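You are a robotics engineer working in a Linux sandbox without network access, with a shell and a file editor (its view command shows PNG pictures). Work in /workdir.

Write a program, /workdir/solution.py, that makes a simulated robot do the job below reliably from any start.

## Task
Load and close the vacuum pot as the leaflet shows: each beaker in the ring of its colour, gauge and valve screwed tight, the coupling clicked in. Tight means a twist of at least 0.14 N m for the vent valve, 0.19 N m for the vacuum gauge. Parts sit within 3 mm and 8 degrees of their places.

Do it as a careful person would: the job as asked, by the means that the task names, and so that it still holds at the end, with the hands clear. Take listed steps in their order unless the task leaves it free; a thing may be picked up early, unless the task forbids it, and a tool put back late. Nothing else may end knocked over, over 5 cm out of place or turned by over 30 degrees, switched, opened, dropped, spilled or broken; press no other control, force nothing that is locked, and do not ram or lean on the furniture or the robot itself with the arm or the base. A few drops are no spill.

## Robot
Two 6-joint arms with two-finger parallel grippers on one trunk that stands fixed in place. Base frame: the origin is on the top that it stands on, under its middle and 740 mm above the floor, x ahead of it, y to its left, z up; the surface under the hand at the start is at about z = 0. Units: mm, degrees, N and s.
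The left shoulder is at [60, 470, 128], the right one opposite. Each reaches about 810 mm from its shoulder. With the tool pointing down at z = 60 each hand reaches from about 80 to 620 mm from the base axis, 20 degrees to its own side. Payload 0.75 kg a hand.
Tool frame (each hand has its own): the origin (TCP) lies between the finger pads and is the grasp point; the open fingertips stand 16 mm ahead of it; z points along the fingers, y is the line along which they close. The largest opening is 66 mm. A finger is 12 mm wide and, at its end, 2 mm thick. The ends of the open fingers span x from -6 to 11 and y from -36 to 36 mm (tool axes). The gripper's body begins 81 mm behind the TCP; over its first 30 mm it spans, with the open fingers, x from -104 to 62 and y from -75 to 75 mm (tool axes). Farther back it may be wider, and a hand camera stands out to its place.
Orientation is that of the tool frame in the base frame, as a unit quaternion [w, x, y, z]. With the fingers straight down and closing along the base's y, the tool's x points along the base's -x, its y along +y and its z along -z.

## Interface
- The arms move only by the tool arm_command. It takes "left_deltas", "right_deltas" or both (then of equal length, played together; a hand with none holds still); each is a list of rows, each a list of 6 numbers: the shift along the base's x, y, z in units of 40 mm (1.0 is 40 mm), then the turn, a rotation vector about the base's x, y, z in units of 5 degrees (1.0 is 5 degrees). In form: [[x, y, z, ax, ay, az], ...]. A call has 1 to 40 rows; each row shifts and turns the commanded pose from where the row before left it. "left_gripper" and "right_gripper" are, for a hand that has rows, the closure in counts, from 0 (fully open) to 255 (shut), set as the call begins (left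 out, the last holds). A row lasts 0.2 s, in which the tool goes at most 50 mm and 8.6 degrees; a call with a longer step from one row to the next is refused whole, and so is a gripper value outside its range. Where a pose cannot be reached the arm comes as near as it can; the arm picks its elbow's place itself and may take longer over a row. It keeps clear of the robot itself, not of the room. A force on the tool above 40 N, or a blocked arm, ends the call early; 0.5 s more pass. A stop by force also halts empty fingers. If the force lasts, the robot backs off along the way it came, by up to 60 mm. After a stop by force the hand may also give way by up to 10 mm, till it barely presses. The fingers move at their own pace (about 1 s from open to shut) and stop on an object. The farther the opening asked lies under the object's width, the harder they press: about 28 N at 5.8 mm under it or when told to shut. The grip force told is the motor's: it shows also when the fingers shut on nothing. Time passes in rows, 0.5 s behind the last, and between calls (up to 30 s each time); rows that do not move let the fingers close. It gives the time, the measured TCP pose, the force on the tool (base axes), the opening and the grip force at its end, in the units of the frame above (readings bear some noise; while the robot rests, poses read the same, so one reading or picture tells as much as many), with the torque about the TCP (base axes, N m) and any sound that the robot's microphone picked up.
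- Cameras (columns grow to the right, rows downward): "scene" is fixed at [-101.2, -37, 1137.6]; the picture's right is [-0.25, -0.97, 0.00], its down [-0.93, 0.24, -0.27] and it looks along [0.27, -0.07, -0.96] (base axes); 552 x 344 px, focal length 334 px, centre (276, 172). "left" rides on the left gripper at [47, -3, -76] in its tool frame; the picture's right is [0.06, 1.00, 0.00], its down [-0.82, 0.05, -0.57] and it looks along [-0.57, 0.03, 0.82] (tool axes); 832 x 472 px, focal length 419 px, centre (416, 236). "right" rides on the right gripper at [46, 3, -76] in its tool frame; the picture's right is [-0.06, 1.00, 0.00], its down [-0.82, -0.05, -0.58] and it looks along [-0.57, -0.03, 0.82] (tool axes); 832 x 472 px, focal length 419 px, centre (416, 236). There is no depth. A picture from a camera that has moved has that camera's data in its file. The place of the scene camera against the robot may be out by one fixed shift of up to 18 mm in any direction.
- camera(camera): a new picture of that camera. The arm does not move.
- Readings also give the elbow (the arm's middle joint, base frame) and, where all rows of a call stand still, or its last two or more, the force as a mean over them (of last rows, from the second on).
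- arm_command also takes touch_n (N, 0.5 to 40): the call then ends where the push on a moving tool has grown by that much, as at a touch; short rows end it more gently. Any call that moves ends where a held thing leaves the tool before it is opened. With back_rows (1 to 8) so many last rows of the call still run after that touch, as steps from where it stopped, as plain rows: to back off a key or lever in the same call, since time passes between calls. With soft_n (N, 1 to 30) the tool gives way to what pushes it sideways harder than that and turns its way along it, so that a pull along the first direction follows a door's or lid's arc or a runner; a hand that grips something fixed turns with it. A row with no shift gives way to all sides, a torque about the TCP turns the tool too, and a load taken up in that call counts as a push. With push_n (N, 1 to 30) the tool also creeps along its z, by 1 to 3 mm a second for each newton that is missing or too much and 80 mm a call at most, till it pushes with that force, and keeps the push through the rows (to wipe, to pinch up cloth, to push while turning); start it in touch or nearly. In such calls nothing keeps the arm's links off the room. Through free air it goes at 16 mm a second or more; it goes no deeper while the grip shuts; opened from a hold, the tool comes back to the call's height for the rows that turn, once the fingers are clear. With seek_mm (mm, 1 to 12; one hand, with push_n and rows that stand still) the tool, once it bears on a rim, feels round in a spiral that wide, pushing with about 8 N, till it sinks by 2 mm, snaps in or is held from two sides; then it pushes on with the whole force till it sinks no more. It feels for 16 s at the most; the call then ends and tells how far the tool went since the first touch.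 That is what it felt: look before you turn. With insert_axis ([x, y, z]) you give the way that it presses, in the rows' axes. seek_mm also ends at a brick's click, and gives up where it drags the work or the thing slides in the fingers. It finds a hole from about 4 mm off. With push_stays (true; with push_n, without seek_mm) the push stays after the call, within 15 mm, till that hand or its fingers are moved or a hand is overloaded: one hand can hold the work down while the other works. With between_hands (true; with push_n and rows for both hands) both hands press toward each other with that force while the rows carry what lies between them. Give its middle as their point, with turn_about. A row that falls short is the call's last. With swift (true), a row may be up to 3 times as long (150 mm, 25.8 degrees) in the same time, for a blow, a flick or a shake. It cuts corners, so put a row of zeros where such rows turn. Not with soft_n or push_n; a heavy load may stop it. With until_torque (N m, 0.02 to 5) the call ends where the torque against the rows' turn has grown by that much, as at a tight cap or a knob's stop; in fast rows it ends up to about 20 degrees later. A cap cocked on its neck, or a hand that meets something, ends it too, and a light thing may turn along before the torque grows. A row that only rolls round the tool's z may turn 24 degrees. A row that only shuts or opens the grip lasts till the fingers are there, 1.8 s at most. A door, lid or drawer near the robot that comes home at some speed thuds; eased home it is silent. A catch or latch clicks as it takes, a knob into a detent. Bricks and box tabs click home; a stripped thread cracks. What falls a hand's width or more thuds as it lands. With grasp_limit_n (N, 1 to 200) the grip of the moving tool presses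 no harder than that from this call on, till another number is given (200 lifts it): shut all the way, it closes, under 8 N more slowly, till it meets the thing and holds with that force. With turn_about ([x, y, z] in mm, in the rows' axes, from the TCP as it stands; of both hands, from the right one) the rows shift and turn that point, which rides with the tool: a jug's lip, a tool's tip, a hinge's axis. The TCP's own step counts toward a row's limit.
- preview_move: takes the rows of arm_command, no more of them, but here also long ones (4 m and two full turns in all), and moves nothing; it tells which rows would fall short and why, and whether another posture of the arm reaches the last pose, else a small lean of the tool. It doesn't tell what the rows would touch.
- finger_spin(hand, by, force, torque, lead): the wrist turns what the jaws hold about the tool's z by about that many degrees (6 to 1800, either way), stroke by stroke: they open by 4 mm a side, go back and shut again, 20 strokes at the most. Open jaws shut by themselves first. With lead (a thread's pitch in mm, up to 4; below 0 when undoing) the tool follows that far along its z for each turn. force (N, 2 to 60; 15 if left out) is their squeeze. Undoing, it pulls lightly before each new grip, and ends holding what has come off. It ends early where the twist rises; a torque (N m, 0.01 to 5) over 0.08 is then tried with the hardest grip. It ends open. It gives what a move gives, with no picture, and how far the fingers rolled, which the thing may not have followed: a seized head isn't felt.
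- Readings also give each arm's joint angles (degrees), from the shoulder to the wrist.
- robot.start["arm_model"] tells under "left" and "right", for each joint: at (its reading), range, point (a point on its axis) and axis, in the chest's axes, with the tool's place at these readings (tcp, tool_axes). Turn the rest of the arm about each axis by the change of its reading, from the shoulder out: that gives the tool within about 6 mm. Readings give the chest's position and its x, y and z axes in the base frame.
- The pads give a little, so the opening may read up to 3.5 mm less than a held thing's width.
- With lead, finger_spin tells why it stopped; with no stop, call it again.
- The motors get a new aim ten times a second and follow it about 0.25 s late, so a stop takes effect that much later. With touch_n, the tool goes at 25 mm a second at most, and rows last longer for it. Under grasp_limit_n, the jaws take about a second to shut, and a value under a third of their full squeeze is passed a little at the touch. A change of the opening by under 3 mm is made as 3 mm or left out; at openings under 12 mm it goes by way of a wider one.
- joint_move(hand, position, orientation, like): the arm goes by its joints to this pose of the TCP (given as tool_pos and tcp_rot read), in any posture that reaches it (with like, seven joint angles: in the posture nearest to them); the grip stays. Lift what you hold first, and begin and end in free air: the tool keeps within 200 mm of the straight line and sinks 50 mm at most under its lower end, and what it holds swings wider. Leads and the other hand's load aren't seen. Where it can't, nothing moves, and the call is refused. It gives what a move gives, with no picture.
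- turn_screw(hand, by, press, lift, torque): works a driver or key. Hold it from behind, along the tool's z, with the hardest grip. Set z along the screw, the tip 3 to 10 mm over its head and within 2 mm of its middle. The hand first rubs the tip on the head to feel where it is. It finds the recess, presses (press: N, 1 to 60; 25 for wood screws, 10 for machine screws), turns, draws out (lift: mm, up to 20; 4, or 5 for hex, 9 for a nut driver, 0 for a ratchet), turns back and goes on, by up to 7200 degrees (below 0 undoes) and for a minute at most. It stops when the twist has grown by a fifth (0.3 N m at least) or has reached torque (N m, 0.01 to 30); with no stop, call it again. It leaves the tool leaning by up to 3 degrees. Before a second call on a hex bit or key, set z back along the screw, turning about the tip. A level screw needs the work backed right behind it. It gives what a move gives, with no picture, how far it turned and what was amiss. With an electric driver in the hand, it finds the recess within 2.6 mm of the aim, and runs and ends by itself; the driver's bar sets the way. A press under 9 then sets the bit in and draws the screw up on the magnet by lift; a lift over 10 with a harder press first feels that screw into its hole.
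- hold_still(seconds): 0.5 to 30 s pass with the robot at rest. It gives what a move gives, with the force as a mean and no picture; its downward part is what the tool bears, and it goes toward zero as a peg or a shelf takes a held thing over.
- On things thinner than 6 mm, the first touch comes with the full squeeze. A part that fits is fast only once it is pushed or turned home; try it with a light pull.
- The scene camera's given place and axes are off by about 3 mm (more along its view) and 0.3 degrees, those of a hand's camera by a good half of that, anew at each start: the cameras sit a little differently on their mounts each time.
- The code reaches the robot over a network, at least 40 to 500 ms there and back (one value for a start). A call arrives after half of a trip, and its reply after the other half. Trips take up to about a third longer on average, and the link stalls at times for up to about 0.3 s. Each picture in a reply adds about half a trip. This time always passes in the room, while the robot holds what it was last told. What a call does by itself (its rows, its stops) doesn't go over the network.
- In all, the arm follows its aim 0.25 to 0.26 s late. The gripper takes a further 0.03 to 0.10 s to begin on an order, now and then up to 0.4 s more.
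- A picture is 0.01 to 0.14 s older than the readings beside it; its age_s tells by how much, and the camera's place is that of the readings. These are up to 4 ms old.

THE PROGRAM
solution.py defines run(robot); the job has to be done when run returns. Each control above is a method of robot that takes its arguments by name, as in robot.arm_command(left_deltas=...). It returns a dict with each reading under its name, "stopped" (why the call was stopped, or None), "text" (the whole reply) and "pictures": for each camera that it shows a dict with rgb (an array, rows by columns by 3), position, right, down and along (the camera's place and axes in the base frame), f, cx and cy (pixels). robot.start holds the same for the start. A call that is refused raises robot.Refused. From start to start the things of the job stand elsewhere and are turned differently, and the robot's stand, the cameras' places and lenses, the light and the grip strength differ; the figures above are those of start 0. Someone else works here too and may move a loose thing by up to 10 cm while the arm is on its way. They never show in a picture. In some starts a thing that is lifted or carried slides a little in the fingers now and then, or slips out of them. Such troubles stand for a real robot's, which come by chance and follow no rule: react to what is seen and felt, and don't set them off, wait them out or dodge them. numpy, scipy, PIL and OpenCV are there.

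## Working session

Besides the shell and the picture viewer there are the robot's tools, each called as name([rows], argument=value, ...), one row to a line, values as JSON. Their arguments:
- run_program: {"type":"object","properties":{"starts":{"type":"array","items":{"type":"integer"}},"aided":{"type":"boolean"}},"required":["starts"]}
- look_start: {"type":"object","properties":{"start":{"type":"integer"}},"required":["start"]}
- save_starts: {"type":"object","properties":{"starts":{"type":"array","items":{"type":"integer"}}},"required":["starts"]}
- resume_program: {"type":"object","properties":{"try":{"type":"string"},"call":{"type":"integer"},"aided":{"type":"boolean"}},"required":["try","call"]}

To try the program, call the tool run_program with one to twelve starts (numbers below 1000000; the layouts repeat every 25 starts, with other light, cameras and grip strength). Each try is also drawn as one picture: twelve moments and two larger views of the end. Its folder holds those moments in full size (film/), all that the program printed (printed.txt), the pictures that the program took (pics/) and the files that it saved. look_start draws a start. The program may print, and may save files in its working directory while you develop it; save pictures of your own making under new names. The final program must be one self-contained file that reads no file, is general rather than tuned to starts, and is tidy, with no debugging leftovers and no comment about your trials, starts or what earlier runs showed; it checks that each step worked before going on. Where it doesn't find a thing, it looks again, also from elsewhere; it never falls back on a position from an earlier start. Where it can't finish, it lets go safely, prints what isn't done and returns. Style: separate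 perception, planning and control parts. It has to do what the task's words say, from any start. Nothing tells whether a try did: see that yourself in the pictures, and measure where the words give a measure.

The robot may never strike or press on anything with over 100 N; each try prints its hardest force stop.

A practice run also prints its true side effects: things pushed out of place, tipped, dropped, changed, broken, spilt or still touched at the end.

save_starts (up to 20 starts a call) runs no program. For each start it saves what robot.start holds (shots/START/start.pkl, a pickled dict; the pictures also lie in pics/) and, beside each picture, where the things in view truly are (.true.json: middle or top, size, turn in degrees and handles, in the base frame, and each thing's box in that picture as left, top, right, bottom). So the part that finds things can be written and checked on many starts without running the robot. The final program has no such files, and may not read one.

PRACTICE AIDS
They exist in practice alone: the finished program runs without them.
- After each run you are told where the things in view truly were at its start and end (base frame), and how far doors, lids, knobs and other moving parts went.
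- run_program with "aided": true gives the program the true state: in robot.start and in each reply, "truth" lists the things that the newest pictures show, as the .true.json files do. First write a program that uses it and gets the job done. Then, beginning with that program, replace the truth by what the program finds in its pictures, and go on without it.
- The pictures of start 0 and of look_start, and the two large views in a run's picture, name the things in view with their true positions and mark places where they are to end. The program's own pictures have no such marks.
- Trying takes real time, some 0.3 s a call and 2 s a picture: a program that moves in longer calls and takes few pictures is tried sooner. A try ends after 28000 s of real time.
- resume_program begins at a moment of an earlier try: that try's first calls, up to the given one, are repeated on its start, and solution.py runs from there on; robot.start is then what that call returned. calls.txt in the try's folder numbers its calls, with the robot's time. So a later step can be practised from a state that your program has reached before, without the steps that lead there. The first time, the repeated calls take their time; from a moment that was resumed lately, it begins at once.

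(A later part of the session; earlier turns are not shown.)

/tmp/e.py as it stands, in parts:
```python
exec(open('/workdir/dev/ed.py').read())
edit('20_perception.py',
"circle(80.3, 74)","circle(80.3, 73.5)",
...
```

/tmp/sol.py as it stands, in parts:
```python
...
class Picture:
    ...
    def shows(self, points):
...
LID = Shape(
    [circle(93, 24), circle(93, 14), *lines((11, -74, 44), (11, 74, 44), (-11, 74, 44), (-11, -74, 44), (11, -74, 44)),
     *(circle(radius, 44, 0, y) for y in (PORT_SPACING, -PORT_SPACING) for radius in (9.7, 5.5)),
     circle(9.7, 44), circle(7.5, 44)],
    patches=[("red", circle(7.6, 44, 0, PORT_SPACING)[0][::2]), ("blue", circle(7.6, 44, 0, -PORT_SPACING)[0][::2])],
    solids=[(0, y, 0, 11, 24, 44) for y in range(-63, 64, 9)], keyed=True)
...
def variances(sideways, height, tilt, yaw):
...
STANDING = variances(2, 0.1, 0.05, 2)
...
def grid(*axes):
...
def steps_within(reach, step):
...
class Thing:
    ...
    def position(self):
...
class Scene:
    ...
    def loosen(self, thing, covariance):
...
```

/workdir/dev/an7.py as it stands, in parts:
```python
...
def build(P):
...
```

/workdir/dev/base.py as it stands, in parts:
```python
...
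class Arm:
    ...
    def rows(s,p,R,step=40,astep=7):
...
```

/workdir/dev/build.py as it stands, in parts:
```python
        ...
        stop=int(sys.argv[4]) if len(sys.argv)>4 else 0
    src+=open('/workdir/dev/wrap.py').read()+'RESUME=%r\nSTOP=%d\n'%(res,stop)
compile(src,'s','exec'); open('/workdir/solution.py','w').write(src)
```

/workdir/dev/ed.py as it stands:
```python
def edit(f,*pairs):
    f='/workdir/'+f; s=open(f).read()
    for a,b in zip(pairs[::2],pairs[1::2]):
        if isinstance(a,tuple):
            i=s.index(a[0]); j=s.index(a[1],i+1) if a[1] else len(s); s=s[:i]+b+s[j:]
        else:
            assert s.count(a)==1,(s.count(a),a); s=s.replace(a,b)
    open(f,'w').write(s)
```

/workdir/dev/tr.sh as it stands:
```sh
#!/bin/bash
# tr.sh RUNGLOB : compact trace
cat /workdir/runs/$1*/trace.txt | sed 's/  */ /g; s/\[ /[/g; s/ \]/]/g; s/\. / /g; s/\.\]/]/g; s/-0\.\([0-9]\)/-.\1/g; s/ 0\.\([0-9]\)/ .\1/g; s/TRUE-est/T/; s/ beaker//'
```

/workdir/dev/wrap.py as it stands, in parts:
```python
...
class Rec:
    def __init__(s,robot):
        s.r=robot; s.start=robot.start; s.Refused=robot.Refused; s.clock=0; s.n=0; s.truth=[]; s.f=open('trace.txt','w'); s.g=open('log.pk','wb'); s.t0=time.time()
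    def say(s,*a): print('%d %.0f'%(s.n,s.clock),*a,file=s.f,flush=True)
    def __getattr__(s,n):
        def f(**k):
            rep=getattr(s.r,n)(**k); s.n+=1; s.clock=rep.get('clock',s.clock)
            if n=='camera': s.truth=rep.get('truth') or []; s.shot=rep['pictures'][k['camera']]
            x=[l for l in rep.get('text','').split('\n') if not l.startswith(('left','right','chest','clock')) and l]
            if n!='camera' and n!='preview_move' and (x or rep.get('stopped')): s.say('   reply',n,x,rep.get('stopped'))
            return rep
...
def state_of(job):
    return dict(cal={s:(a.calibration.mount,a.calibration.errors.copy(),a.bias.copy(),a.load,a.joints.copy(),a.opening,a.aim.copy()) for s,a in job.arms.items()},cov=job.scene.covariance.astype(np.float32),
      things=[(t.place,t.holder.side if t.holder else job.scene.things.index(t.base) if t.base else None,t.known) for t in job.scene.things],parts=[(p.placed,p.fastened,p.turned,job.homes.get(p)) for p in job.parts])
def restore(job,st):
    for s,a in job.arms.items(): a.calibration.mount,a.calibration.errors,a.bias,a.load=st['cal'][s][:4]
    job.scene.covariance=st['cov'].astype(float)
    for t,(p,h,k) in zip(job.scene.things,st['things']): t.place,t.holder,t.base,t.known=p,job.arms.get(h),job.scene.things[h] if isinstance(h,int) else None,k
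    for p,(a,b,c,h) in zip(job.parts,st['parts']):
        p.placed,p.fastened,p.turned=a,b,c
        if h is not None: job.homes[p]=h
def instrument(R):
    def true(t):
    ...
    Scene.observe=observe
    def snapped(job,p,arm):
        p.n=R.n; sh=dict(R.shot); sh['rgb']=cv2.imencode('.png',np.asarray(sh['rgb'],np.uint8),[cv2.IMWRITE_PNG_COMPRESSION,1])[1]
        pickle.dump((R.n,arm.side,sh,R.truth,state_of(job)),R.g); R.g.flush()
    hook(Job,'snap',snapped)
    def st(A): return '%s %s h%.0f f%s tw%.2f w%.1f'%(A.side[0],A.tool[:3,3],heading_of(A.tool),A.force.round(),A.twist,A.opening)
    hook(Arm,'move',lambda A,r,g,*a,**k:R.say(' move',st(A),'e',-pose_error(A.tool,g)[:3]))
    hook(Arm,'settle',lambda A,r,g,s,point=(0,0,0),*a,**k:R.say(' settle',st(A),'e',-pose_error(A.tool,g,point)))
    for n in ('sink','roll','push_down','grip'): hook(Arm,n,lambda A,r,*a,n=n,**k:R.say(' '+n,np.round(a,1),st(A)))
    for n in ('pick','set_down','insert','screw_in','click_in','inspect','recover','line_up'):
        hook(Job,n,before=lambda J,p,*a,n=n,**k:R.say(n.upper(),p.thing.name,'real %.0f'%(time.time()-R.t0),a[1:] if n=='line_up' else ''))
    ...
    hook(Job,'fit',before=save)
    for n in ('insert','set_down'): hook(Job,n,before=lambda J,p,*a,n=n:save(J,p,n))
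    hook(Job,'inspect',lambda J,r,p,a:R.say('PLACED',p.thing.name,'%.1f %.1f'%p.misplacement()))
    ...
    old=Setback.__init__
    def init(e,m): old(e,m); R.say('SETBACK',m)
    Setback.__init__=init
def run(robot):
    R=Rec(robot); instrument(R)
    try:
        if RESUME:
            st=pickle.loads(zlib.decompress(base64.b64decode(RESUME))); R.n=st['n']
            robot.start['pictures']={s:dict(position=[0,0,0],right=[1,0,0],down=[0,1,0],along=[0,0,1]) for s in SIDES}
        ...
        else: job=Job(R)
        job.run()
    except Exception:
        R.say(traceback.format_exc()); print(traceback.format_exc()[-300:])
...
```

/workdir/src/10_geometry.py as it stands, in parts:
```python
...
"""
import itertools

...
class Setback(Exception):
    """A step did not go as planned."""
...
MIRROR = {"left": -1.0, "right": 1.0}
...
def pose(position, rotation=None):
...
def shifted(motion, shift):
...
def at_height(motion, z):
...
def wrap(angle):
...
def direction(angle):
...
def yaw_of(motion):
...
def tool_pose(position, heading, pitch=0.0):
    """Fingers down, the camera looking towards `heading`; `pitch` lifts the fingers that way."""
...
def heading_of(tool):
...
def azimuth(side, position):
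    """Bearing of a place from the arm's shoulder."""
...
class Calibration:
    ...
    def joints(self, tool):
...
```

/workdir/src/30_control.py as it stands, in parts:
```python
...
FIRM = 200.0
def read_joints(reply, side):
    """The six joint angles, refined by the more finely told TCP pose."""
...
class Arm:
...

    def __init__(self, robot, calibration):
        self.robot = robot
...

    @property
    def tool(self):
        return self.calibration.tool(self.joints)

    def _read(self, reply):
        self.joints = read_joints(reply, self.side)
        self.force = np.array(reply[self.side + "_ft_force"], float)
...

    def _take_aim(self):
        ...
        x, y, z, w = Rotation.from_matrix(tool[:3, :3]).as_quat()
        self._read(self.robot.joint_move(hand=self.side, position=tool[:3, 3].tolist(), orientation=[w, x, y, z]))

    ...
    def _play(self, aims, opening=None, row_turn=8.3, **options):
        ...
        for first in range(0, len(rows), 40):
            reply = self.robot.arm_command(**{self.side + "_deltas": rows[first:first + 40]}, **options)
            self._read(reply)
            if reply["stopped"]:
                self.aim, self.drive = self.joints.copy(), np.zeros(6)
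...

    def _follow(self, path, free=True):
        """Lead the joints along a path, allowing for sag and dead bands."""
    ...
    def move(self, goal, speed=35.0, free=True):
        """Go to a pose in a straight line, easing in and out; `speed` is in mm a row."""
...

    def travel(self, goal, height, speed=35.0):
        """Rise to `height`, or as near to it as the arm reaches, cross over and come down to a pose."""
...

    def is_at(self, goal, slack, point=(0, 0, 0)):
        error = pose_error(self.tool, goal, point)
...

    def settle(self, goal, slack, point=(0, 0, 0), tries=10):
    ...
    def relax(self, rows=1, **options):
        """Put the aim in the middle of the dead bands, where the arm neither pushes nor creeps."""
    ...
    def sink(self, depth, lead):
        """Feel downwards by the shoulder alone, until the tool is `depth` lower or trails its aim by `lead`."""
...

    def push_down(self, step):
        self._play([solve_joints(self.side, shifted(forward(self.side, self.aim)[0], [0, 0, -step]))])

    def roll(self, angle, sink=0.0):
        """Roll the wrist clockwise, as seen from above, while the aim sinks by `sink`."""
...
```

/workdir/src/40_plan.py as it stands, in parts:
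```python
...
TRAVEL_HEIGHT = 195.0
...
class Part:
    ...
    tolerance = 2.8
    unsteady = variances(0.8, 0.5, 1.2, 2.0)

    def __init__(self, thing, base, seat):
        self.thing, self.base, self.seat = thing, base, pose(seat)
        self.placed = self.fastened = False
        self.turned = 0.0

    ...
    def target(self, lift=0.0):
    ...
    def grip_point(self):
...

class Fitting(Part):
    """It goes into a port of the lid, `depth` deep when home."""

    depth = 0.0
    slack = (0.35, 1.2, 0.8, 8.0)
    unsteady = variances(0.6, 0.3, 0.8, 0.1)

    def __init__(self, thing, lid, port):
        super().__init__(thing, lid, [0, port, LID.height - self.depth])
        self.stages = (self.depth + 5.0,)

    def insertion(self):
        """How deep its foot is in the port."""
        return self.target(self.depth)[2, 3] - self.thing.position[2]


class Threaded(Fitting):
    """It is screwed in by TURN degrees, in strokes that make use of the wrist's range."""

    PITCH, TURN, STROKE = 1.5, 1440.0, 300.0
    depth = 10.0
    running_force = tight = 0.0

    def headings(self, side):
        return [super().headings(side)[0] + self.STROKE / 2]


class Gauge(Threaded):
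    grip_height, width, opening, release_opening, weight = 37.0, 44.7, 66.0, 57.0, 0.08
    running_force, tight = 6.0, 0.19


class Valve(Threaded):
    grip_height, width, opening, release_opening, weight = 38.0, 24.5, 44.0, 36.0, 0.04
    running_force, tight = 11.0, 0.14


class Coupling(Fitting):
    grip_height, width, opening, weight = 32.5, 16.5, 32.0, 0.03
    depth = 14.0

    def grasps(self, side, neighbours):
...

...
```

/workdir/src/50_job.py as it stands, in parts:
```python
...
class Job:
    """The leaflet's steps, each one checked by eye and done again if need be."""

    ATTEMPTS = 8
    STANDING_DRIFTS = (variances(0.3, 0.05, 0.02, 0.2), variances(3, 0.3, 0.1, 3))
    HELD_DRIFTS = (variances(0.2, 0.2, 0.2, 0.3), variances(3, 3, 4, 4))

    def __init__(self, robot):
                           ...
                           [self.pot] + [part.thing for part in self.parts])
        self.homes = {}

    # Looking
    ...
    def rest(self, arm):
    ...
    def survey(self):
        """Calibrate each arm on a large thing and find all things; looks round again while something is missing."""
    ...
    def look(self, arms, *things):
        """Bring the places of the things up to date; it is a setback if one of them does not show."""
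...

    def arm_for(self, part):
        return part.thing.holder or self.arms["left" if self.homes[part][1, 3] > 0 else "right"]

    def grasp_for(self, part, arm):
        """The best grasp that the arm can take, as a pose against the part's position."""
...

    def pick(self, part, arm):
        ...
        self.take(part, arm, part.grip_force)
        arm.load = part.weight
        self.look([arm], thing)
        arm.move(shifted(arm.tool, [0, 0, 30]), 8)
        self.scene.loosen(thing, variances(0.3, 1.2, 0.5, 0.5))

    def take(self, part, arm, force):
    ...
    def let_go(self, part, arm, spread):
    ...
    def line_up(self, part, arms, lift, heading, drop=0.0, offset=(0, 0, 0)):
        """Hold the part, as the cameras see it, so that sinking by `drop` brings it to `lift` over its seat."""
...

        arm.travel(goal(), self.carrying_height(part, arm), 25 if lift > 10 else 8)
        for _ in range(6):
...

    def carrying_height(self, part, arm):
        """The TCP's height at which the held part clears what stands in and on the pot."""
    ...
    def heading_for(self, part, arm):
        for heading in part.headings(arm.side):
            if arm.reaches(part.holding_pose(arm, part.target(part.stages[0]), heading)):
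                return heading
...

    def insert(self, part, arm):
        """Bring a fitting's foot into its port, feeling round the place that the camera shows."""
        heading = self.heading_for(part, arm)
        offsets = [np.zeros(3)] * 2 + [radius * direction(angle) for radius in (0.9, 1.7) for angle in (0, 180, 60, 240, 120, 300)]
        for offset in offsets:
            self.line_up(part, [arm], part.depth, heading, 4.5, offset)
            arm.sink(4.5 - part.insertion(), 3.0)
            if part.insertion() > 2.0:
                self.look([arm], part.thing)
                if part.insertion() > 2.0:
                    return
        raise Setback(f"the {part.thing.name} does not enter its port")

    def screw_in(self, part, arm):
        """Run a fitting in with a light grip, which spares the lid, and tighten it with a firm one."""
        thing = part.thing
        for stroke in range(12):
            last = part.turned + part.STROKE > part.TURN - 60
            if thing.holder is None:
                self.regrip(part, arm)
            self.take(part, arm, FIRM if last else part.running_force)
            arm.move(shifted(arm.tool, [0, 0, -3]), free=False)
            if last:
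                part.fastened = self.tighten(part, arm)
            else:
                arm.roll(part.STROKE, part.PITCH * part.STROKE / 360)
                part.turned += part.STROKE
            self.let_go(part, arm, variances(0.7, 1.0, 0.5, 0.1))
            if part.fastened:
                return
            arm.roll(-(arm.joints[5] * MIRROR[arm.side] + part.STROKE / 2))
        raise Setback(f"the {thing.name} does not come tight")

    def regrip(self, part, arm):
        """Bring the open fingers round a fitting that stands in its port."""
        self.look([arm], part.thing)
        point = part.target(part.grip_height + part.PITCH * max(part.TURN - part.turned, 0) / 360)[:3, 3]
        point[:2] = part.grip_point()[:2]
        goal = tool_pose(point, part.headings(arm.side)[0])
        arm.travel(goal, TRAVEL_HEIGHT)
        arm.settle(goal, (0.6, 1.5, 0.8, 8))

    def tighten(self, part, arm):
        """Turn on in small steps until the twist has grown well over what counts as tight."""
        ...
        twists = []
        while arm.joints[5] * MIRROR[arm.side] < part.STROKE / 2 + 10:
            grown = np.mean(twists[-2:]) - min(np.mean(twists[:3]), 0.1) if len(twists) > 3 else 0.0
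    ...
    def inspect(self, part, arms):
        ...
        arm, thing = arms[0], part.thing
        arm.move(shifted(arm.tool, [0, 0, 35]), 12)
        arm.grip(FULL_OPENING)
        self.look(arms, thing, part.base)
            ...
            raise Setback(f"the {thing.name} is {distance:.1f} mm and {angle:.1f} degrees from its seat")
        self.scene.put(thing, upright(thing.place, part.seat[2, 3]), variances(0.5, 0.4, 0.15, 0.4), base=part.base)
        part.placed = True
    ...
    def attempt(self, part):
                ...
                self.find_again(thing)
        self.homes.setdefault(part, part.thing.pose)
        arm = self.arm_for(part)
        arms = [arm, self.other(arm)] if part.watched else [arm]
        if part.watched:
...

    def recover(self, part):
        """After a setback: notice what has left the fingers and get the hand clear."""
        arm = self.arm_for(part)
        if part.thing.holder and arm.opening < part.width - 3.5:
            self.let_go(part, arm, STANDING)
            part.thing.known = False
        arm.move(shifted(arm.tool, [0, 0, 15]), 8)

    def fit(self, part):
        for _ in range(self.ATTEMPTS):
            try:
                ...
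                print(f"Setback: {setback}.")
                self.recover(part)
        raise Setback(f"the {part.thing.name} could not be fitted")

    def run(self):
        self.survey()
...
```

```bash
cd /workdir; sed -i "s#edit('20_#edit('src/20_#" /tmp/e.py; python /tmp/e.py; cat > /tmp/e2.py <<'E'
exec(open('/workdir/dev/ed.py').read())
edit('src/30_control.py',
("    def _read(self, reply):","        self.joints = read_joints(reply"),
'''    def _order(self, control, **arguments):
        try:
            reply = control(**arguments)
        except self.robot.Refused as refusal:
            raise Setback(f"the {self.side} arm refused a move: {refusal}") from refusal
        self._read(reply)
        return reply

    def _read(self, reply):
''',
"        self._read(self.robot.joint_move(hand=self.side, position=tool[:3, 3].tolist(), orientation=[w, x, y, z]))",
"        self._order(self.robot.joint_move, hand=self.side, position=tool[:3, 3].tolist(), orientation=[w, x, y, z])",
'''            reply = self.robot.arm_command(**{self.side + "_deltas": rows[first:first + 40]}, **options)
            self._read(reply)
''','''            reply = self._order(self.robot.arm_command, **{self.side + "_deltas": rows[first:first + 40]}, **options)
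''',
("    def travel(self, goal","    def is_at("),
'''    def lifted(self, tool, height):
        """The pose raised to a height, and drawn in towards the shoulder as far as the arm's reach demands."""
        via = at_height(tool, max(height, tool[2, 3]))
        inward = -2 * direction(azimuth(self.side, via[:3, 3]))
        return next(filter(self.reaches, (shifted(via, inward * steps) for steps in range(25))), via)

    def is_near(self, goal):
        return np.linalg.norm((goal - self.tool)[:2, 3]) < 15 and abs(wrap(heading_of(goal) - heading_of(self.tool))) < 20

    def travel(self, goal, height, speed=35.0):
        """Rise to `height`, cross over and come down to a pose."""
        if not self.is_near(goal):
            for end in (self.tool, goal):
                if end[2, 3] < height - 5:
                    self.move(self.lifted(end, height), speed)
        self.move(goal, speed)

''',
"    def push_down(self, step):",
'''    def back_off(self, height):
        """Rise by the shoulder alone, which keeps the tool from scraping sideways."""
        self.relax()
        goal = self.tool[2, 3] + height
        for _ in range(3):
            if self.tool[2, 3] < goal - 1.5:
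                self._follow([self.calibration.joints(self.above(self.tool, goal - self.tool[2, 3]))], free=False)

    def push_down(self, step):
'''.rstrip('\n'),
)
edit('src/40_plan.py',
"    unsteady = variances(0.8, 0.5, 1.2, 2.0)\n","    unsteady = variances(0.8, 0.5, 1.2, 2.0)\n    sagging = variances(0.3, 1.2, 0.5, 0.5)\n",
"        self.placed = self.fastened = False\n","        self.arm = self.picked_at = None\n        self.placed = self.fastened = False\n",
("class Fitting(Part):","class Gauge("),
'''class Fitting(Part):
    """It goes into a port of the lid, `depth` deep when home; deeper than `entered` it no longer stands on the rim."""

    depth = entered = 0.0
    slack = (0.35, 2.0, 1.0, 8.0)
    unsteady = variances(0.6, 0.2, 0.6, 0.1)
    sagging = variances(0.2, 0.2, 0.3, 0.1)

    def __init__(self, thing, lid, port):
        super().__init__(thing, lid, [0, port, LID.height - self.depth])

    def insertion(self):
        """How deep its foot is in the port."""
        return self.target(self.depth)[2, 3] - self.thing.position[2]


class PortSearch:
    """Where to try a fitting next, as an offset from the place at which the camera shows its port."""

    PLAY = 0.9

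    def __init__(self):
        self.spots = grid(steps_within(3, 0.25), steps_within(3, 0.25), 0)
        self.chances = np.exp(-np.linalg.norm(self.spots, axis=1) / 0.6)

    def _near(self, offset):
        return np.hypot(*(self.spots - offset)[:, :2].T) < self.PLAY

    def best(self):
        return max(self.spots, key=lambda spot: self.chances[self._near(spot)].sum())

    def rule_out(self, offset):
        self.chances[self._near(offset)] *= 0.2


class Threaded(Fitting):
    """It is screwed in by TURN degrees, in strokes that make use of the wrist's range."""

    PITCH, TURN, STROKE = 1.5, 1440.0, 300.0
    depth, entered = 10.0, 1.2
    running_force = tight = 0.0

    def stroke_start(self, side):
        """The heading from which the wrist can turn a whole stroke."""
        return azimuth(side, self.target()[:3, 3]) + self.STROKE / 2

    def headings(self, side):
        """Looking across the lid's bar, the camera sees the ports on both sides of the fingers."""
        return [yaw_of(self.base.pose) + 180, self.stroke_start(side)]


''',
"    depth = 14.0\n","    depth, entered = 14.0, 2.5\n",
)
edit('src/50_job.py',
("    STANDING_DRIFTS =","    def __init__"),
'''    PORT_TRIES = 8
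    STANDING_DRIFTS = (variances(0.3, 0, 0, 0.2), variances(3, 0, 0, 3))
    HELD_DRIFTS = (variances(0.1, 0.1, 0.1, 0.3), variances(3, 3, 4, 4))

''',
"        self.homes = {}\n","",
("    def arm_for(","    def grasp_for"),"",
'''        arm.load = part.weight
        self.look([arm], thing)
        arm.move(shifted(arm.tool, [0, 0, 30]), 8)
        self.scene.loosen(thing, variances(0.3, 1.2, 0.5, 0.5))
''','''        arm.load, part.picked_at = part.weight, arm.tool
        arm.move(shifted(arm.tool, [0, 0, 30]), 8)
        self.scene.loosen(thing, part.sagging)
''',
("        arm.travel(goal(), self.carrying_height","    def carrying_height"),
'''        if not arm.is_near(goal()):
            height = self.carrying_height(part, arm)
            arm.travel(arm.lifted(goal(), height), height, 25)
            self.look(arms, thing, part.base)
        if not arm.is_at(goal(), (3, 3, 2, 8), thing.place[:3, 3]):
            arm.move(goal(), 12)
        for _ in range(6):
            self.look(arms, thing, part.base)
            if arm.is_at(goal(), np.multiply(part.slack, 1.4), thing.place[:3, 3]):
                return
            arm.settle(goal(), part.slack, thing.place[:3, 3], tries=16)

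''',
"part.target(part.stages[0])","part.target(15)",
("    def insert(self","    def tighten("),
'''    def insert(self, part, arm):
        """Bring a fitting's foot into its port, feeling round the place that the camera shows."""
        heading, search = self.heading_for(part, arm), PortSearch()
        for _ in range(self.PORT_TRIES):
            self.line_up(part, [arm], part.depth, heading, 5.0, search.best())
            arm.sink(part.entered + 3 - part.insertion(), 3.0)
            if part.insertion() > part.entered:
                self.look([arm], part.thing)
                if part.insertion() > part.entered:
                    return
            search.rule_out(part.thing.position - part.target()[:3, 3])
            arm.back_off(5.0 + part.insertion())
        raise Setback(f"the {part.thing.name} does not enter its port")

    def screw_in(self, part, arm):
        """Run a fitting in with a light grip, which spares the lid, and tighten it with a firm one."""
        for _ in range(12):
            if part.thing.holder is None:
                self.regrip(part, arm)
            stroke = part.STROKE / 2 - arm.rolled
            last = part.turned + stroke > part.TURN - 60
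            self.take(part, arm, FIRM if last else part.running_force)
            arm.move(shifted(arm.tool, [0, 0, -3]), free=False)
            if last:
                part.fastened = self.tighten(part, arm)
            else:
                arm.roll(stroke, part.PITCH * stroke / 360)
                if not part.started:
                    self.check_thread(part, arm, stroke)
                part.turned += stroke
            self.let_go(part, arm, variances(0.7, 1.0, 0.5, 0.1))
            if part.fastened:
                return
            arm.roll(-part.STROKE / 2 - arm.rolled)
        raise Setback(f"the {part.thing.name} does not come tight")

    def check_thread(self, part, arm, stroke):
        """The first stroke must have drawn the fitting in; if not, it is undone before the fingers let go."""
        self.scene.loosen(part.thing, part.unsteady)
        self.look([arm], part.thing)
        if part.insertion() < part.entered + 1.2:
            arm.roll(-stroke - 10)
            self.take(part, arm, FIRM)
            raise Setback(f"the thread of the {part.thing.name} does not take")

    def regrip(self, part, arm):
        """Bring the open fingers round a fitting that stands in its port."""
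        self.look([arm], part.thing)
        point = part.target(part.grip_height + part.PITCH * max(part.TURN - part.turned, 0) / 360)[:3, 3]
        point[:2] = part.grip_point()[:2]
        goal = tool_pose(point, part.stroke_start(arm.side))
        if not arm.is_at(goal, (3, 4, 2, 8)):
            arm.travel(goal, TRAVEL_HEIGHT, 12)
        arm.settle(goal, (0.6, 2.0, 0.8, 8))

''',
"arm.joints[5] * MIRROR[arm.side] < part","arm.rolled < part",
"        arm.move(shifted(arm.tool, [0, 0, 35]), 12)\n","        arm.move(arm.lifted(arm.tool, arm.tool[2, 3] + 35), 12)\n",
"variances(0.5, 0.4, 0.15, 0.4), base","variances(0.5, 0.15, 0.05, 0.4), base",
'''        self.homes.setdefault(part, part.thing.pose)
        arm = self.arm_for(part)
''','''        arm = part.arm = part.arm or self.arms["left" if part.thing.position[1] > 0 else "right"]
''',
("    def recover(self","    def fit("),
'''    def recover(self, part):
        """After a setback: notice what has left the fingers and get the hand clear."""
        arm = part.arm
        if part.thing.holder and arm.opening < part.width - 3.5:
            self.let_go(part, arm, STANDING)
            part.thing.known = False
        if arm and not (part.thing.holder and part.started) and arm.tool[2, 3] < TRAVEL_HEIGHT - 30:
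            arm.back_off(12)

''',
'''                self.recover(part)
''','''                with contextlib.suppress(Setback):
                    self.recover(part)
''',
("    def run(self):",None),
'''    def put_back(self, part):
        """Set a part that is still in the hand down where it came from, unless it stands in its port."""
        arm = part.arm
        with contextlib.suppress(Setback):
            if not part.started:
                above = arm.above(part.picked_at, 8)
                arm.travel(above, self.carrying_height(part, arm), 20)
                arm.settle(above, part.slack)
                arm.sink(10, 3.0)
        self.let_go(part, arm, STANDING)

    def withdraw(self):
        """Leave both hands empty and clear of the work."""
        for part in self.parts:
            with contextlib.suppress(Setback):
                if part.thing.holder:
                    self.put_back(part)
        for arm in sorted(self.arms.values(), key=lambda arm: abs(arm.tool[1, 3]), reverse=True):
            with contextlib.suppress(Setback):
                self.rest(arm)

    def run(self):
        self.survey()
        for part in self.parts:
            self.fit(part)


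def run(robot):
    job = Job(robot)
    try:
        job.run()
        print("The vacuum pot is loaded and closed.")
    except (Setback, np.linalg.LinAlgError) as failure:
        print(f"Giving up: {failure}. Not done:", ", ".join(part.thing.name for part in job.parts if not part.placed))
    job.withdraw()
''')
edit('src/10_geometry.py',"import itertools","import contextlib\nimport itertools")
edit('src/30_control.py',"    def _order(",'''    @property
    def rolled(self):
        """How far the wrist is rolled clockwise, as seen from above."""
        return self.joints[5] * MIRROR[self.side]

    def _order(''')
edit('dev/wrap.py',
"parts=[(p.placed,p.fastened,p.turned,job.homes.get(p)) for p in job.parts]","parts=[(p.placed,p.fastened,p.turned,(p.arm and p.arm.side,p.picked_at)) for p in job.parts]",
"        if h is not None: job.homes[p]=h\n","        if isinstance(h,tuple): p.arm,p.picked_at=job.arms.get(h[0]),h[1]\n        elif h is not None: p.arm,p.picked_at=job.arms['left' if h[1,3]>0 else 'right'],tool_pose(h[:3,3]+[0,0,p.grip_height],90)\n",
"            rep=getattr(s.r,n)(**k);","            if s.n-s.n0>LIMIT: raise SystemError('call limit')\n            rep=getattr(s.r,n)(**k);",
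"s.n=0; s.truth","s.n=s.n0=0; s.truth",
"R.n=st['n']","R.n=R.n0=st['n']",
"('sink','roll','push_down','grip')","('sink','roll','push_down','grip','back_off')",
"for n in ('insert','set_down')","for n in ('insert','set_down','screw_in','click_in')",
"def run(robot):\n","real_run=run\ndef run(robot):\n    global Job\n",
"        job.run()\n","        Job=lambda r:job; real_run(R)\n",
)
edit('dev/build.py',"+'RESUME=%r\\nSTOP=%d\\n'%(res,stop)","+'RESUME=%r\\nSTOP=%d\\nLIMIT=%s\\n'%(res,stop,__import__('os').environ.get('LIMIT',1800))")
E
python /tmp/e2.py && LIMIT=700 python dev/build.py dev 035 490 && echo ok
```

```text
ok
```

resume_program(try="runs/035_start113", call=490, aided=true)

```text
start 113: the program ran to its end; ended at 1383 s after 701 calls; force stops 0; side effects: vp valve is still touched; picture: runs/036_start113/film.png
truly, at the start (base frame, mm): vacuum pot middle [202.0, -32.0, 37.0], turned -88.0 degrees; beaker carrier middle [70.0, 166.0, 37.0], turned -88.0 degrees; red resin beaker middle [236.0, -311.0, 34.0], turned -90.0 degrees; red resin beaker middle [236.0, -239.0, 34.0], turned -90.0 degrees; grey resin beaker middle [164.0, -239.0, 34.0], turned -90.0 degrees; white resin beaker middle [164.0, -311.0, 34.0], turned -90.0 degrees; sealing ring middle [200.0, -275.0, 14.0], turned -90.0 degrees; acrylic lid middle [203.0, 289.0, 30.0], turned -88.0 degrees; vacuum gauge middle [35.0, -265.0, 36.0], turned -90.0 degrees; vent valve middle [35.0, -190.0, 36.0], turned -90.0 degrees; hose coupling middle [35.0, -340.0, 37.0], turned -90.0 degrees; vacuum pot leaflet middle [439.0, -7.0, 133.0], turned -87.0 degrees; vacuum lid board middle [145.0, 237.0, 4.0], turned -88.0 degrees; beaker board middle [150.0, -275.0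, 13.0], turned -90.0 degrees
truly, at the end (base frame, mm): vacuum pot middle [202.0, -32.0, 37.0], turned -88.0 degrees; beaker carrier middle [202.0, -34.0, 37.0], turned -88.0 degrees; red resin beaker middle [173.0, -65.0, 38.0], turned -84.0 degrees; red resin beaker middle [231.0, -1.0, 38.0], turned -101.0 degrees; grey resin beaker middle [234.0, -63.0, 38.0], turned -17.0 degrees; white resin beaker middle [170.0, -5.0, 38.0], turned -7.0 degrees; sealing ring middle [202.0, -32.0, 75.0], turned -86.0 degrees; acrylic lid middle [201.0, -32.0, 90.0], turned -88.0 degrees; vacuum gauge middle [201.0, -32.0, 123.0], turned 5.0 degrees; vent valve middle [196.0, 29.0, 135.0], turned -1.0 degrees; hose coupling middle [35.0, -340.0, 37.0], turned -90.0 degrees; vacuum pot leaflet middle [439.0, -7.0, 133.0], turned -87.0 degrees; vacuum lid board middle [145.0, 237.0, 4.0], turned -88.0 degrees; beaker board middle [150.0, -275.0, 13.0], turned -90.0 degrees
ide + "_deltas": rows[first:first + 40]}, **options)
  File "solution.py", line 817, in _order
    reply = control(**arguments)
  File "solution.py", line 1654, in f
    if s.n-s.n0>LIMIT: raise SystemError('call limit')
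                       ^^^^^^^^^^^^^^^^^^^^^^^^^^^^^^^
SystemError: call limit
```

```bash
cd /workdir; dev/tr.sh 036 | grep -vE "obs pot|grip" | cut -c1-140 | sed -n '14,110p'
```

```text
508 663 settle r [44.9 -261.6 52.7] h94 f[-0 -1 -3] tw-.06 w65.9 e [0.2 -.2 .6 -.2 -.1 0]
510 668 move r [44.8 -261.5 82.9] h94 f[-1 0 -9] tw-.02 w44.6 e [-.1 .3 .1]
510 668 CHECKPOINT 510 insert vacuum gauge
510 668 INSERT vacuum gauge real 24 
510 668 LINE_UP vacuum gauge real 24 (10.0, 182.42431983842138, 5.0, array([0., 0., 0]))
511 670 move r [44.4 -260.7 170.8] h95 f[1 1 -8] tw0.05 w44.6 e [-.4 .8 -1.3]
512 677 move r [211.9 -29.9 173.9] h-178 f[-5 -15 -7] tw0.01 w44.6 e [0.8 -1.1 1.9]
514 678 obs vacuum gauge H r #514 sup .95 n120 s3 [211.9 -29 136.3] tilt .1 T [-7.8 -4 .2] y0 t1 z136
514 678 obs lid r #514 sup .88 n240 s1 [211.5 -28.6 68.3] tilt .1 T [-9.4 -3.4 -.3] y-1 t0 z68
515 681 move r [212.5 -29 158.9] h-178 f[3 8 3] tw0.02 w44.6 e [0.5 .3 3.9]
517 682 obs vacuum gauge H r #517 sup .91 n121 s-1 [212.3 -28.4 121] tilt .6 T [-8.2 -3.4 -.5] y0 t1 z121
517 682 obs lid r #517 sup .86 n248 s0 [211.4 -28.7 68.2] tilt .1 T [-9.4 -3.4 -.2] y-1 t0 z68
533 699 settle r [212.2 -29.6 155.3] h-178 f[1 6 -4] tw0.03 w44.6 e [0.1 -.6 .4 -.5 .3 0]
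535 700 obs vacuum gauge H r #535 sup .90 n121 s-0 [211.8 -28.8 117.8] tilt .2 T [-7.8 -3.2 -.3] y0 t1 z117
535 700 obs lid r #535 sup .84 n249 s0 [211.4 -28.6 68.2] tilt .1 T [-9.4 -3.4 -.2] y-1 t0 z68
539 705 settle r [211.9 -29.2 155.5] h-178 f[2 3 -1] tw-.03 w44.6 e [-.3 -.1 .6 -.2 .4 -.1]
541 706 obs vacuum gauge H r #541 sup .91 n121 s-0 [211.4 -28.5 117.8] tilt .3 T [-8.4 -4.4 .2] y0 t1 z118
541 706 obs lid r #541 sup .86 n250 s0 [211.3 -28.5 68.2] tilt .1 T [-9.2 -3.5 -.2] y-1 t0 z68
551 717 sink [9.8 3] r [212.4 -29 149.5] h-178 f[-2 -4 4] tw0.01 w44.6
555 720 back_off [5.3] r [212.1 -29.7 157.1] h-178 f[2 8 -3] tw0.01 w44.6
555 720 LINE_UP vacuum gauge real 77 (10.0, 182.42431983842138, 5.0, array([-.5, .5, 0]))
557 721 obs vacuum gauge H r #557 sup .89 n120 s-0 [211.9 -28.3 119.6] tilt .5 T [-7.9 -3.5 -.1] y0 t1 z119
557 721 obs lid r #557 sup .86 n251 s1 [211.4 -28.7 68.2] tilt .1 T [-9.3 -3.3 -.2] y-1 t0 z68
559 725 settle r [211.8 -28.7 155.2] h-177 f[-2 -6 -1] tw0.02 w44.6 e [0.1 .1 .4 -.1 .5 .3]
561 726 obs vacuum gauge H r #561 sup .90 n121 s-1 [211.6 -28.6 117.4] tilt .2 T [-8.6 -3.4 .1] y0 t1 z117
561 726 obs lid r #561 sup .86 n250 s0 [211.5 -28.7 68.2] tilt .1 T [-9.5 -3.4 -.2] y-1 t0 z68
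566 732 settle r [212 -28.5 155.7] h-174 f[-0 0 -2] tw0.03 w44.6 e [0.2 .2 .9 -.1 .3 3.1]
568 733 obs vacuum gauge H r #568 sup .90 n121 s-1 [211.3 -27.7 118.1] tilt .4 T [-8.4 -3.1 -.6] y0 t1 z117
568 733 obs lid r #568 sup .88 n249 s0 [211.4 -28.6 68.2] tilt .1 T [-9.4 -3.4 -.2] y-0 t0 z68
578 744 sink [10.1 3] r [211.7 -28 148.9] h-175 f[-1 -4 5] tw0.02 w44.6
580 746 back_off [5.9] r [211.5 -28.1 154.1] h-174 f[6 18 2] tw0.00 w44.6
580 746 LINE_UP vacuum gauge real 108 (10.0, 182.42431983842138, 5.0, array([0.5, .2, 0]))
582 746 obs vacuum gauge H r #582 sup .90 n120 s-0 [211.3 -27.5 116.6] tilt .5 T [-8.2 -3.4 -.1] y0 t1 z116
582 746 obs lid r #582 sup .82 n249 s1 [211.6 -28.6 68.2] tilt .1 T [-9.5 -3.4 -.2] y-1 t0 z68
585 751 settle r [212.7 -28.7 154.9] h-174 f[-1 -2 -3] tw-.01 w44.6 e [0.1 .1 .1 -.2 -.2 4]
587 752 obs vacuum gauge H r #587 sup .89 n120 s-0 [212.3 -28 117.4] tilt .6 T [-8.1 -3.9 -.9] y0 t1 z117
587 752 obs lid r #587 sup .82 n245 s0 [211.4 -28.6 68.2] tilt .1 T [-9.4 -3.4 -.2] y-1 t0 z68
596 762 sink [9.4 3] r [212.3 -29.1 149.5] h-174 f[-2 -5 5] tw0.00 w44.6
599 765 back_off [5.3] r [212.4 -28.7 156.8] h-174 f[3 14 -1] tw0.00 w44.6
599 765 LINE_UP vacuum gauge real 129 (10.0, 182.42431983842138, 5.0, array([-1 , -.8, 0]))
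601 766 obs vacuum gauge H r #601 sup .91 n121 s-0 [212.4 -27.1 119.3] tilt 1.3 T [-8.1 -3.5 -1.3] y0 t2 z118
601 766 obs lid r #601 sup .88 n244 s0 [211.4 -28.8 68.1] tilt .1 T [-9.3 -3.3 -.1] y-1 t0 z68
612 778 settle r [210.7 -29.9 154.3] h-178 f[-2 -4 -1] tw-.01 w44.6 e [-.1 0 -.5 -.3 -.1 -.8]
614 779 obs vacuum gauge H r #614 sup .91 n120 s0 [209.7 -29.7 116.7] tilt .3 T [-8.5 -3.3 -.2] y0 t1 z116
614 779 obs lid r #614 sup .84 n257 s0 [211.4 -28.7 68.2] tilt .1 T [-9.4 -3.3 -.2] y-1 t0 z68
630 795 settle r [210.1 -28.4 155] h-180 f[-0 1 -1] tw0.05 w44.6 e [-.8 1.8 .2 .3 -.1 -2.4]
632 796 obs vacuum gauge H r #632 sup .89 n120 s0 [209.6 -27.3 117.3] tilt .9 T [-8.5 -3.4 .2] y0 t1 z117
632 796 obs lid r #632 sup .83 n254 s0 [211.4 -28.5 68.2] tilt .1 T [-9.4 -3.5 -.2] y-1 t0 z68
646 811 settle r [210.7 -29.8 155.9] h-177 f[1 3 -1] tw0.03 w44.6 e [0.2 -0 1.1 -.1 -.6 .3]
648 812 obs vacuum gauge H r #648 sup .94 n120 s-0 [210.7 -29.3 118.2] tilt 1.0 T [-8.3 -2.6 -1.2] y0 t2 z117
648 812 obs lid r #648 sup .81 n253 s0 [211.3 -28.5 68.1] tilt .1 T [-9.2 -3.6 -.1] y-1 t0 z68
660 825 sink [10.2 3] r [210.4 -29 146.6] h-177 f[-4 -14 -2] tw0.01 w44.6
662 826 obs vacuum gauge H r #662 sup .88 n120 s9 [209.9 -28.9 108.9] tilt .5 T [-7.8 -3.3 .1] y0 t0 z109
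662 826 CHECKPOINT 662 screw_in vacuum gauge
662 826 SCREW_IN vacuum gauge real 198 
664 830 move r [210.5 -29 143.4] h-177 f[4 10 10] tw-.02 w45.1 e [0.2 -0 -.2]
665 833 roll [258 1.1] r [210.2 -29 143.1] h-74 f[0 -1 2] tw0.03 w45.1
667 834 obs vacuum gauge H r #667 sup .96 n112 s31 [211.3 -30 105.5] tilt 2.3 T [-9.4 -3 2.5] y0 t0 z108
667 834 obs vacuum gauge H r #667 sup .98 n115 s1 [210.3 -30 108] tilt .5 T [-9.1 -3.1 -0] y0 t0 z108
669 840 roll [-299.5] r [209.4 -28.8 143] h-136 f[-2 -6 -4] tw0.00 w57.0
671 841 obs vacuum gauge r #671 sup .96 n167 s1 [210.1 -29.7 107.6] tilt .2 T [-9.1 -3.4 .4] y0 t0 z108
674 845 settle r [209.9 -29.8 144.6] h-139 f[-5 -14 -4] tw-.01 w57.0 e [-.2 -.2 .5 -.2 -0 -.4]
676 847 move r [210.1 -29.3 143] h-139 f[3 6 8] tw-.05 w45.6 e [0.5 .4 1.3]
677 851 roll [296.4 1.2] r [210.3 -29.4 140.7] h-75 f[-2 -8 -0] tw0.10 w45.1
679 856 roll [-299.5] r [209.7 -28.7 140.9] h-136 f[1 1 -0] tw-.01 w57.0
681 857 obs vacuum gauge r #681 sup .94 n167 s8 [210 -29.6 106] tilt .2 T [-9 -2.5 0] y0 t0 z106
686 862 settle r [209.6 -29.6 144] h-138 f[3 8 -2] tw0.06 w57.0 e [-.4 -.1 1.1 .1 -.6 1]
688 865 move r [210.1 -29.4 144] h-138 f[3 5 12] tw-.05 w45.6 e [0.2 .1 2.6]
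689 868 roll [297.5 1.2] r [209.8 -28.8 141.1] h-75 f[2 6 9] tw0.08 w45.6
691 873 roll [-299.7] r [208.6 -28.3 141.5] h-136 f[-1 1 -0] tw-.02 w57.5
693 874 obs vacuum gauge r #693 sup .96 n169 s6 [209.9 -29.6 104.5] tilt .3 T [-8.9 -2.5 .5] y0 t0 z105
703 884 settle r [210.2 -29.5 141.6] h-138 f[1 1 0] tw-.06 w57.5 e [0.4 -.1 -0 .3 -.9 1.1]
705 887 move r [210.2 -29 139] h-138 f[4 10 10] tw0.02 w45.4 e [-0 .1 .3]
706 890 roll [297.5 1.2] r [209.8 -29 137.4] h-75 f[1 -0 5] tw0.05 w45.1
708 895 roll [-299.5] r [208.9 -28.3 137.6] h-136 f[0 1 -1] tw0.02 w57.0
710 896 obs vacuum gauge r #710 sup .95 n166 s17 [209.8 -29.6 102.9] tilt .3 T [-8.7 -2.4 1.1] y0 t0 z104
719 905 settle r [209.6 -29.4 140.5] h-139 f[-1 -2 2] tw0.05 w57.0 e [-.1 .1 .1 0 -.1 -.1]
721 908 move r [209.9 -29 140.4] h-139 f[3 6 14] tw0.00 w44.6 e [0.4 .4 2.8]
722 911 roll [230.6 1] r [210.9 -28.8 139.2] h-9 f[3 5 10] tw0.08 w44.6
723 912 roll [4 0] r [210.9 -28.8 139.1] h-13 f[5 9 11] tw0.09 w44.6
724 913 roll [4 0] r [210.9 -28.9 139.1] h-17 f[3 4 11] tw0.09 w44.6
725 914 roll [4 0] r [211 -28.8 139.1] h-21 f[2 4 11] tw0.09 w44.6
726 914 roll [4 0] r [210.9 -28.9 139.1] h-26 f[2 3 8] tw0.08 w44.6
727 915 roll [4 0] r [210.9 -28.9 139] h-29 f[3 2 9] tw0.06 w44.6
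728 916 roll [4 0] r [210.8 -28.9 139] h-33 f[1 2 9] tw0.07 w44.6
729 917 roll [4 0] r [210.8 -29 139] h-37 f[2 2 9] tw0.04 w44.6
730 918 roll [4 0] r [210.7 -29.1 139] h-41 f[2 3 10] tw0.04 w44.6
731 919 roll [4 0] r [210.7 -29.1 138.9] h-45 f[3 2 9] tw0.07 w44.6
732 920 roll [4 0] r [210.7 -29.1 138.9] h-49 f[2 2 9] tw0.05 w44.6
733 921 roll [4 0] r [210.6 -29.1 138.9] h-53 f[3 3 9] tw0.10 w44.6
734 922 roll [4 0] r [210.6 -29.1 138.9] h-57 f[3 3 10] tw0.15 w44.6
735 923 roll [4 0] r [210.6 -29.2 138.8] h-61 f[3 3 10] tw0.21 w44.6
736 924 roll [2 0] r [210.5 -29.2 138.8] h-63 f[3 3 9] tw0.22 w44.6
737 924 roll [2 0] r [210.5 -29.3 138.8] h-65 f[1 -4 6] tw0.28 w44.6
738 925 roll [2 0] r [210.5 -29.3 138.8] h-67 f[3 2 9] tw0.31 w44.6
739 926 roll [2 0] r [210.5 -29.3 138.8] h-68 f[2 1 8] tw0.34 w44.6
740 927 roll [2 0] r [210.5 -29.3 138.8] h-70 f[2 1 8] tw0.38 w44.6
```

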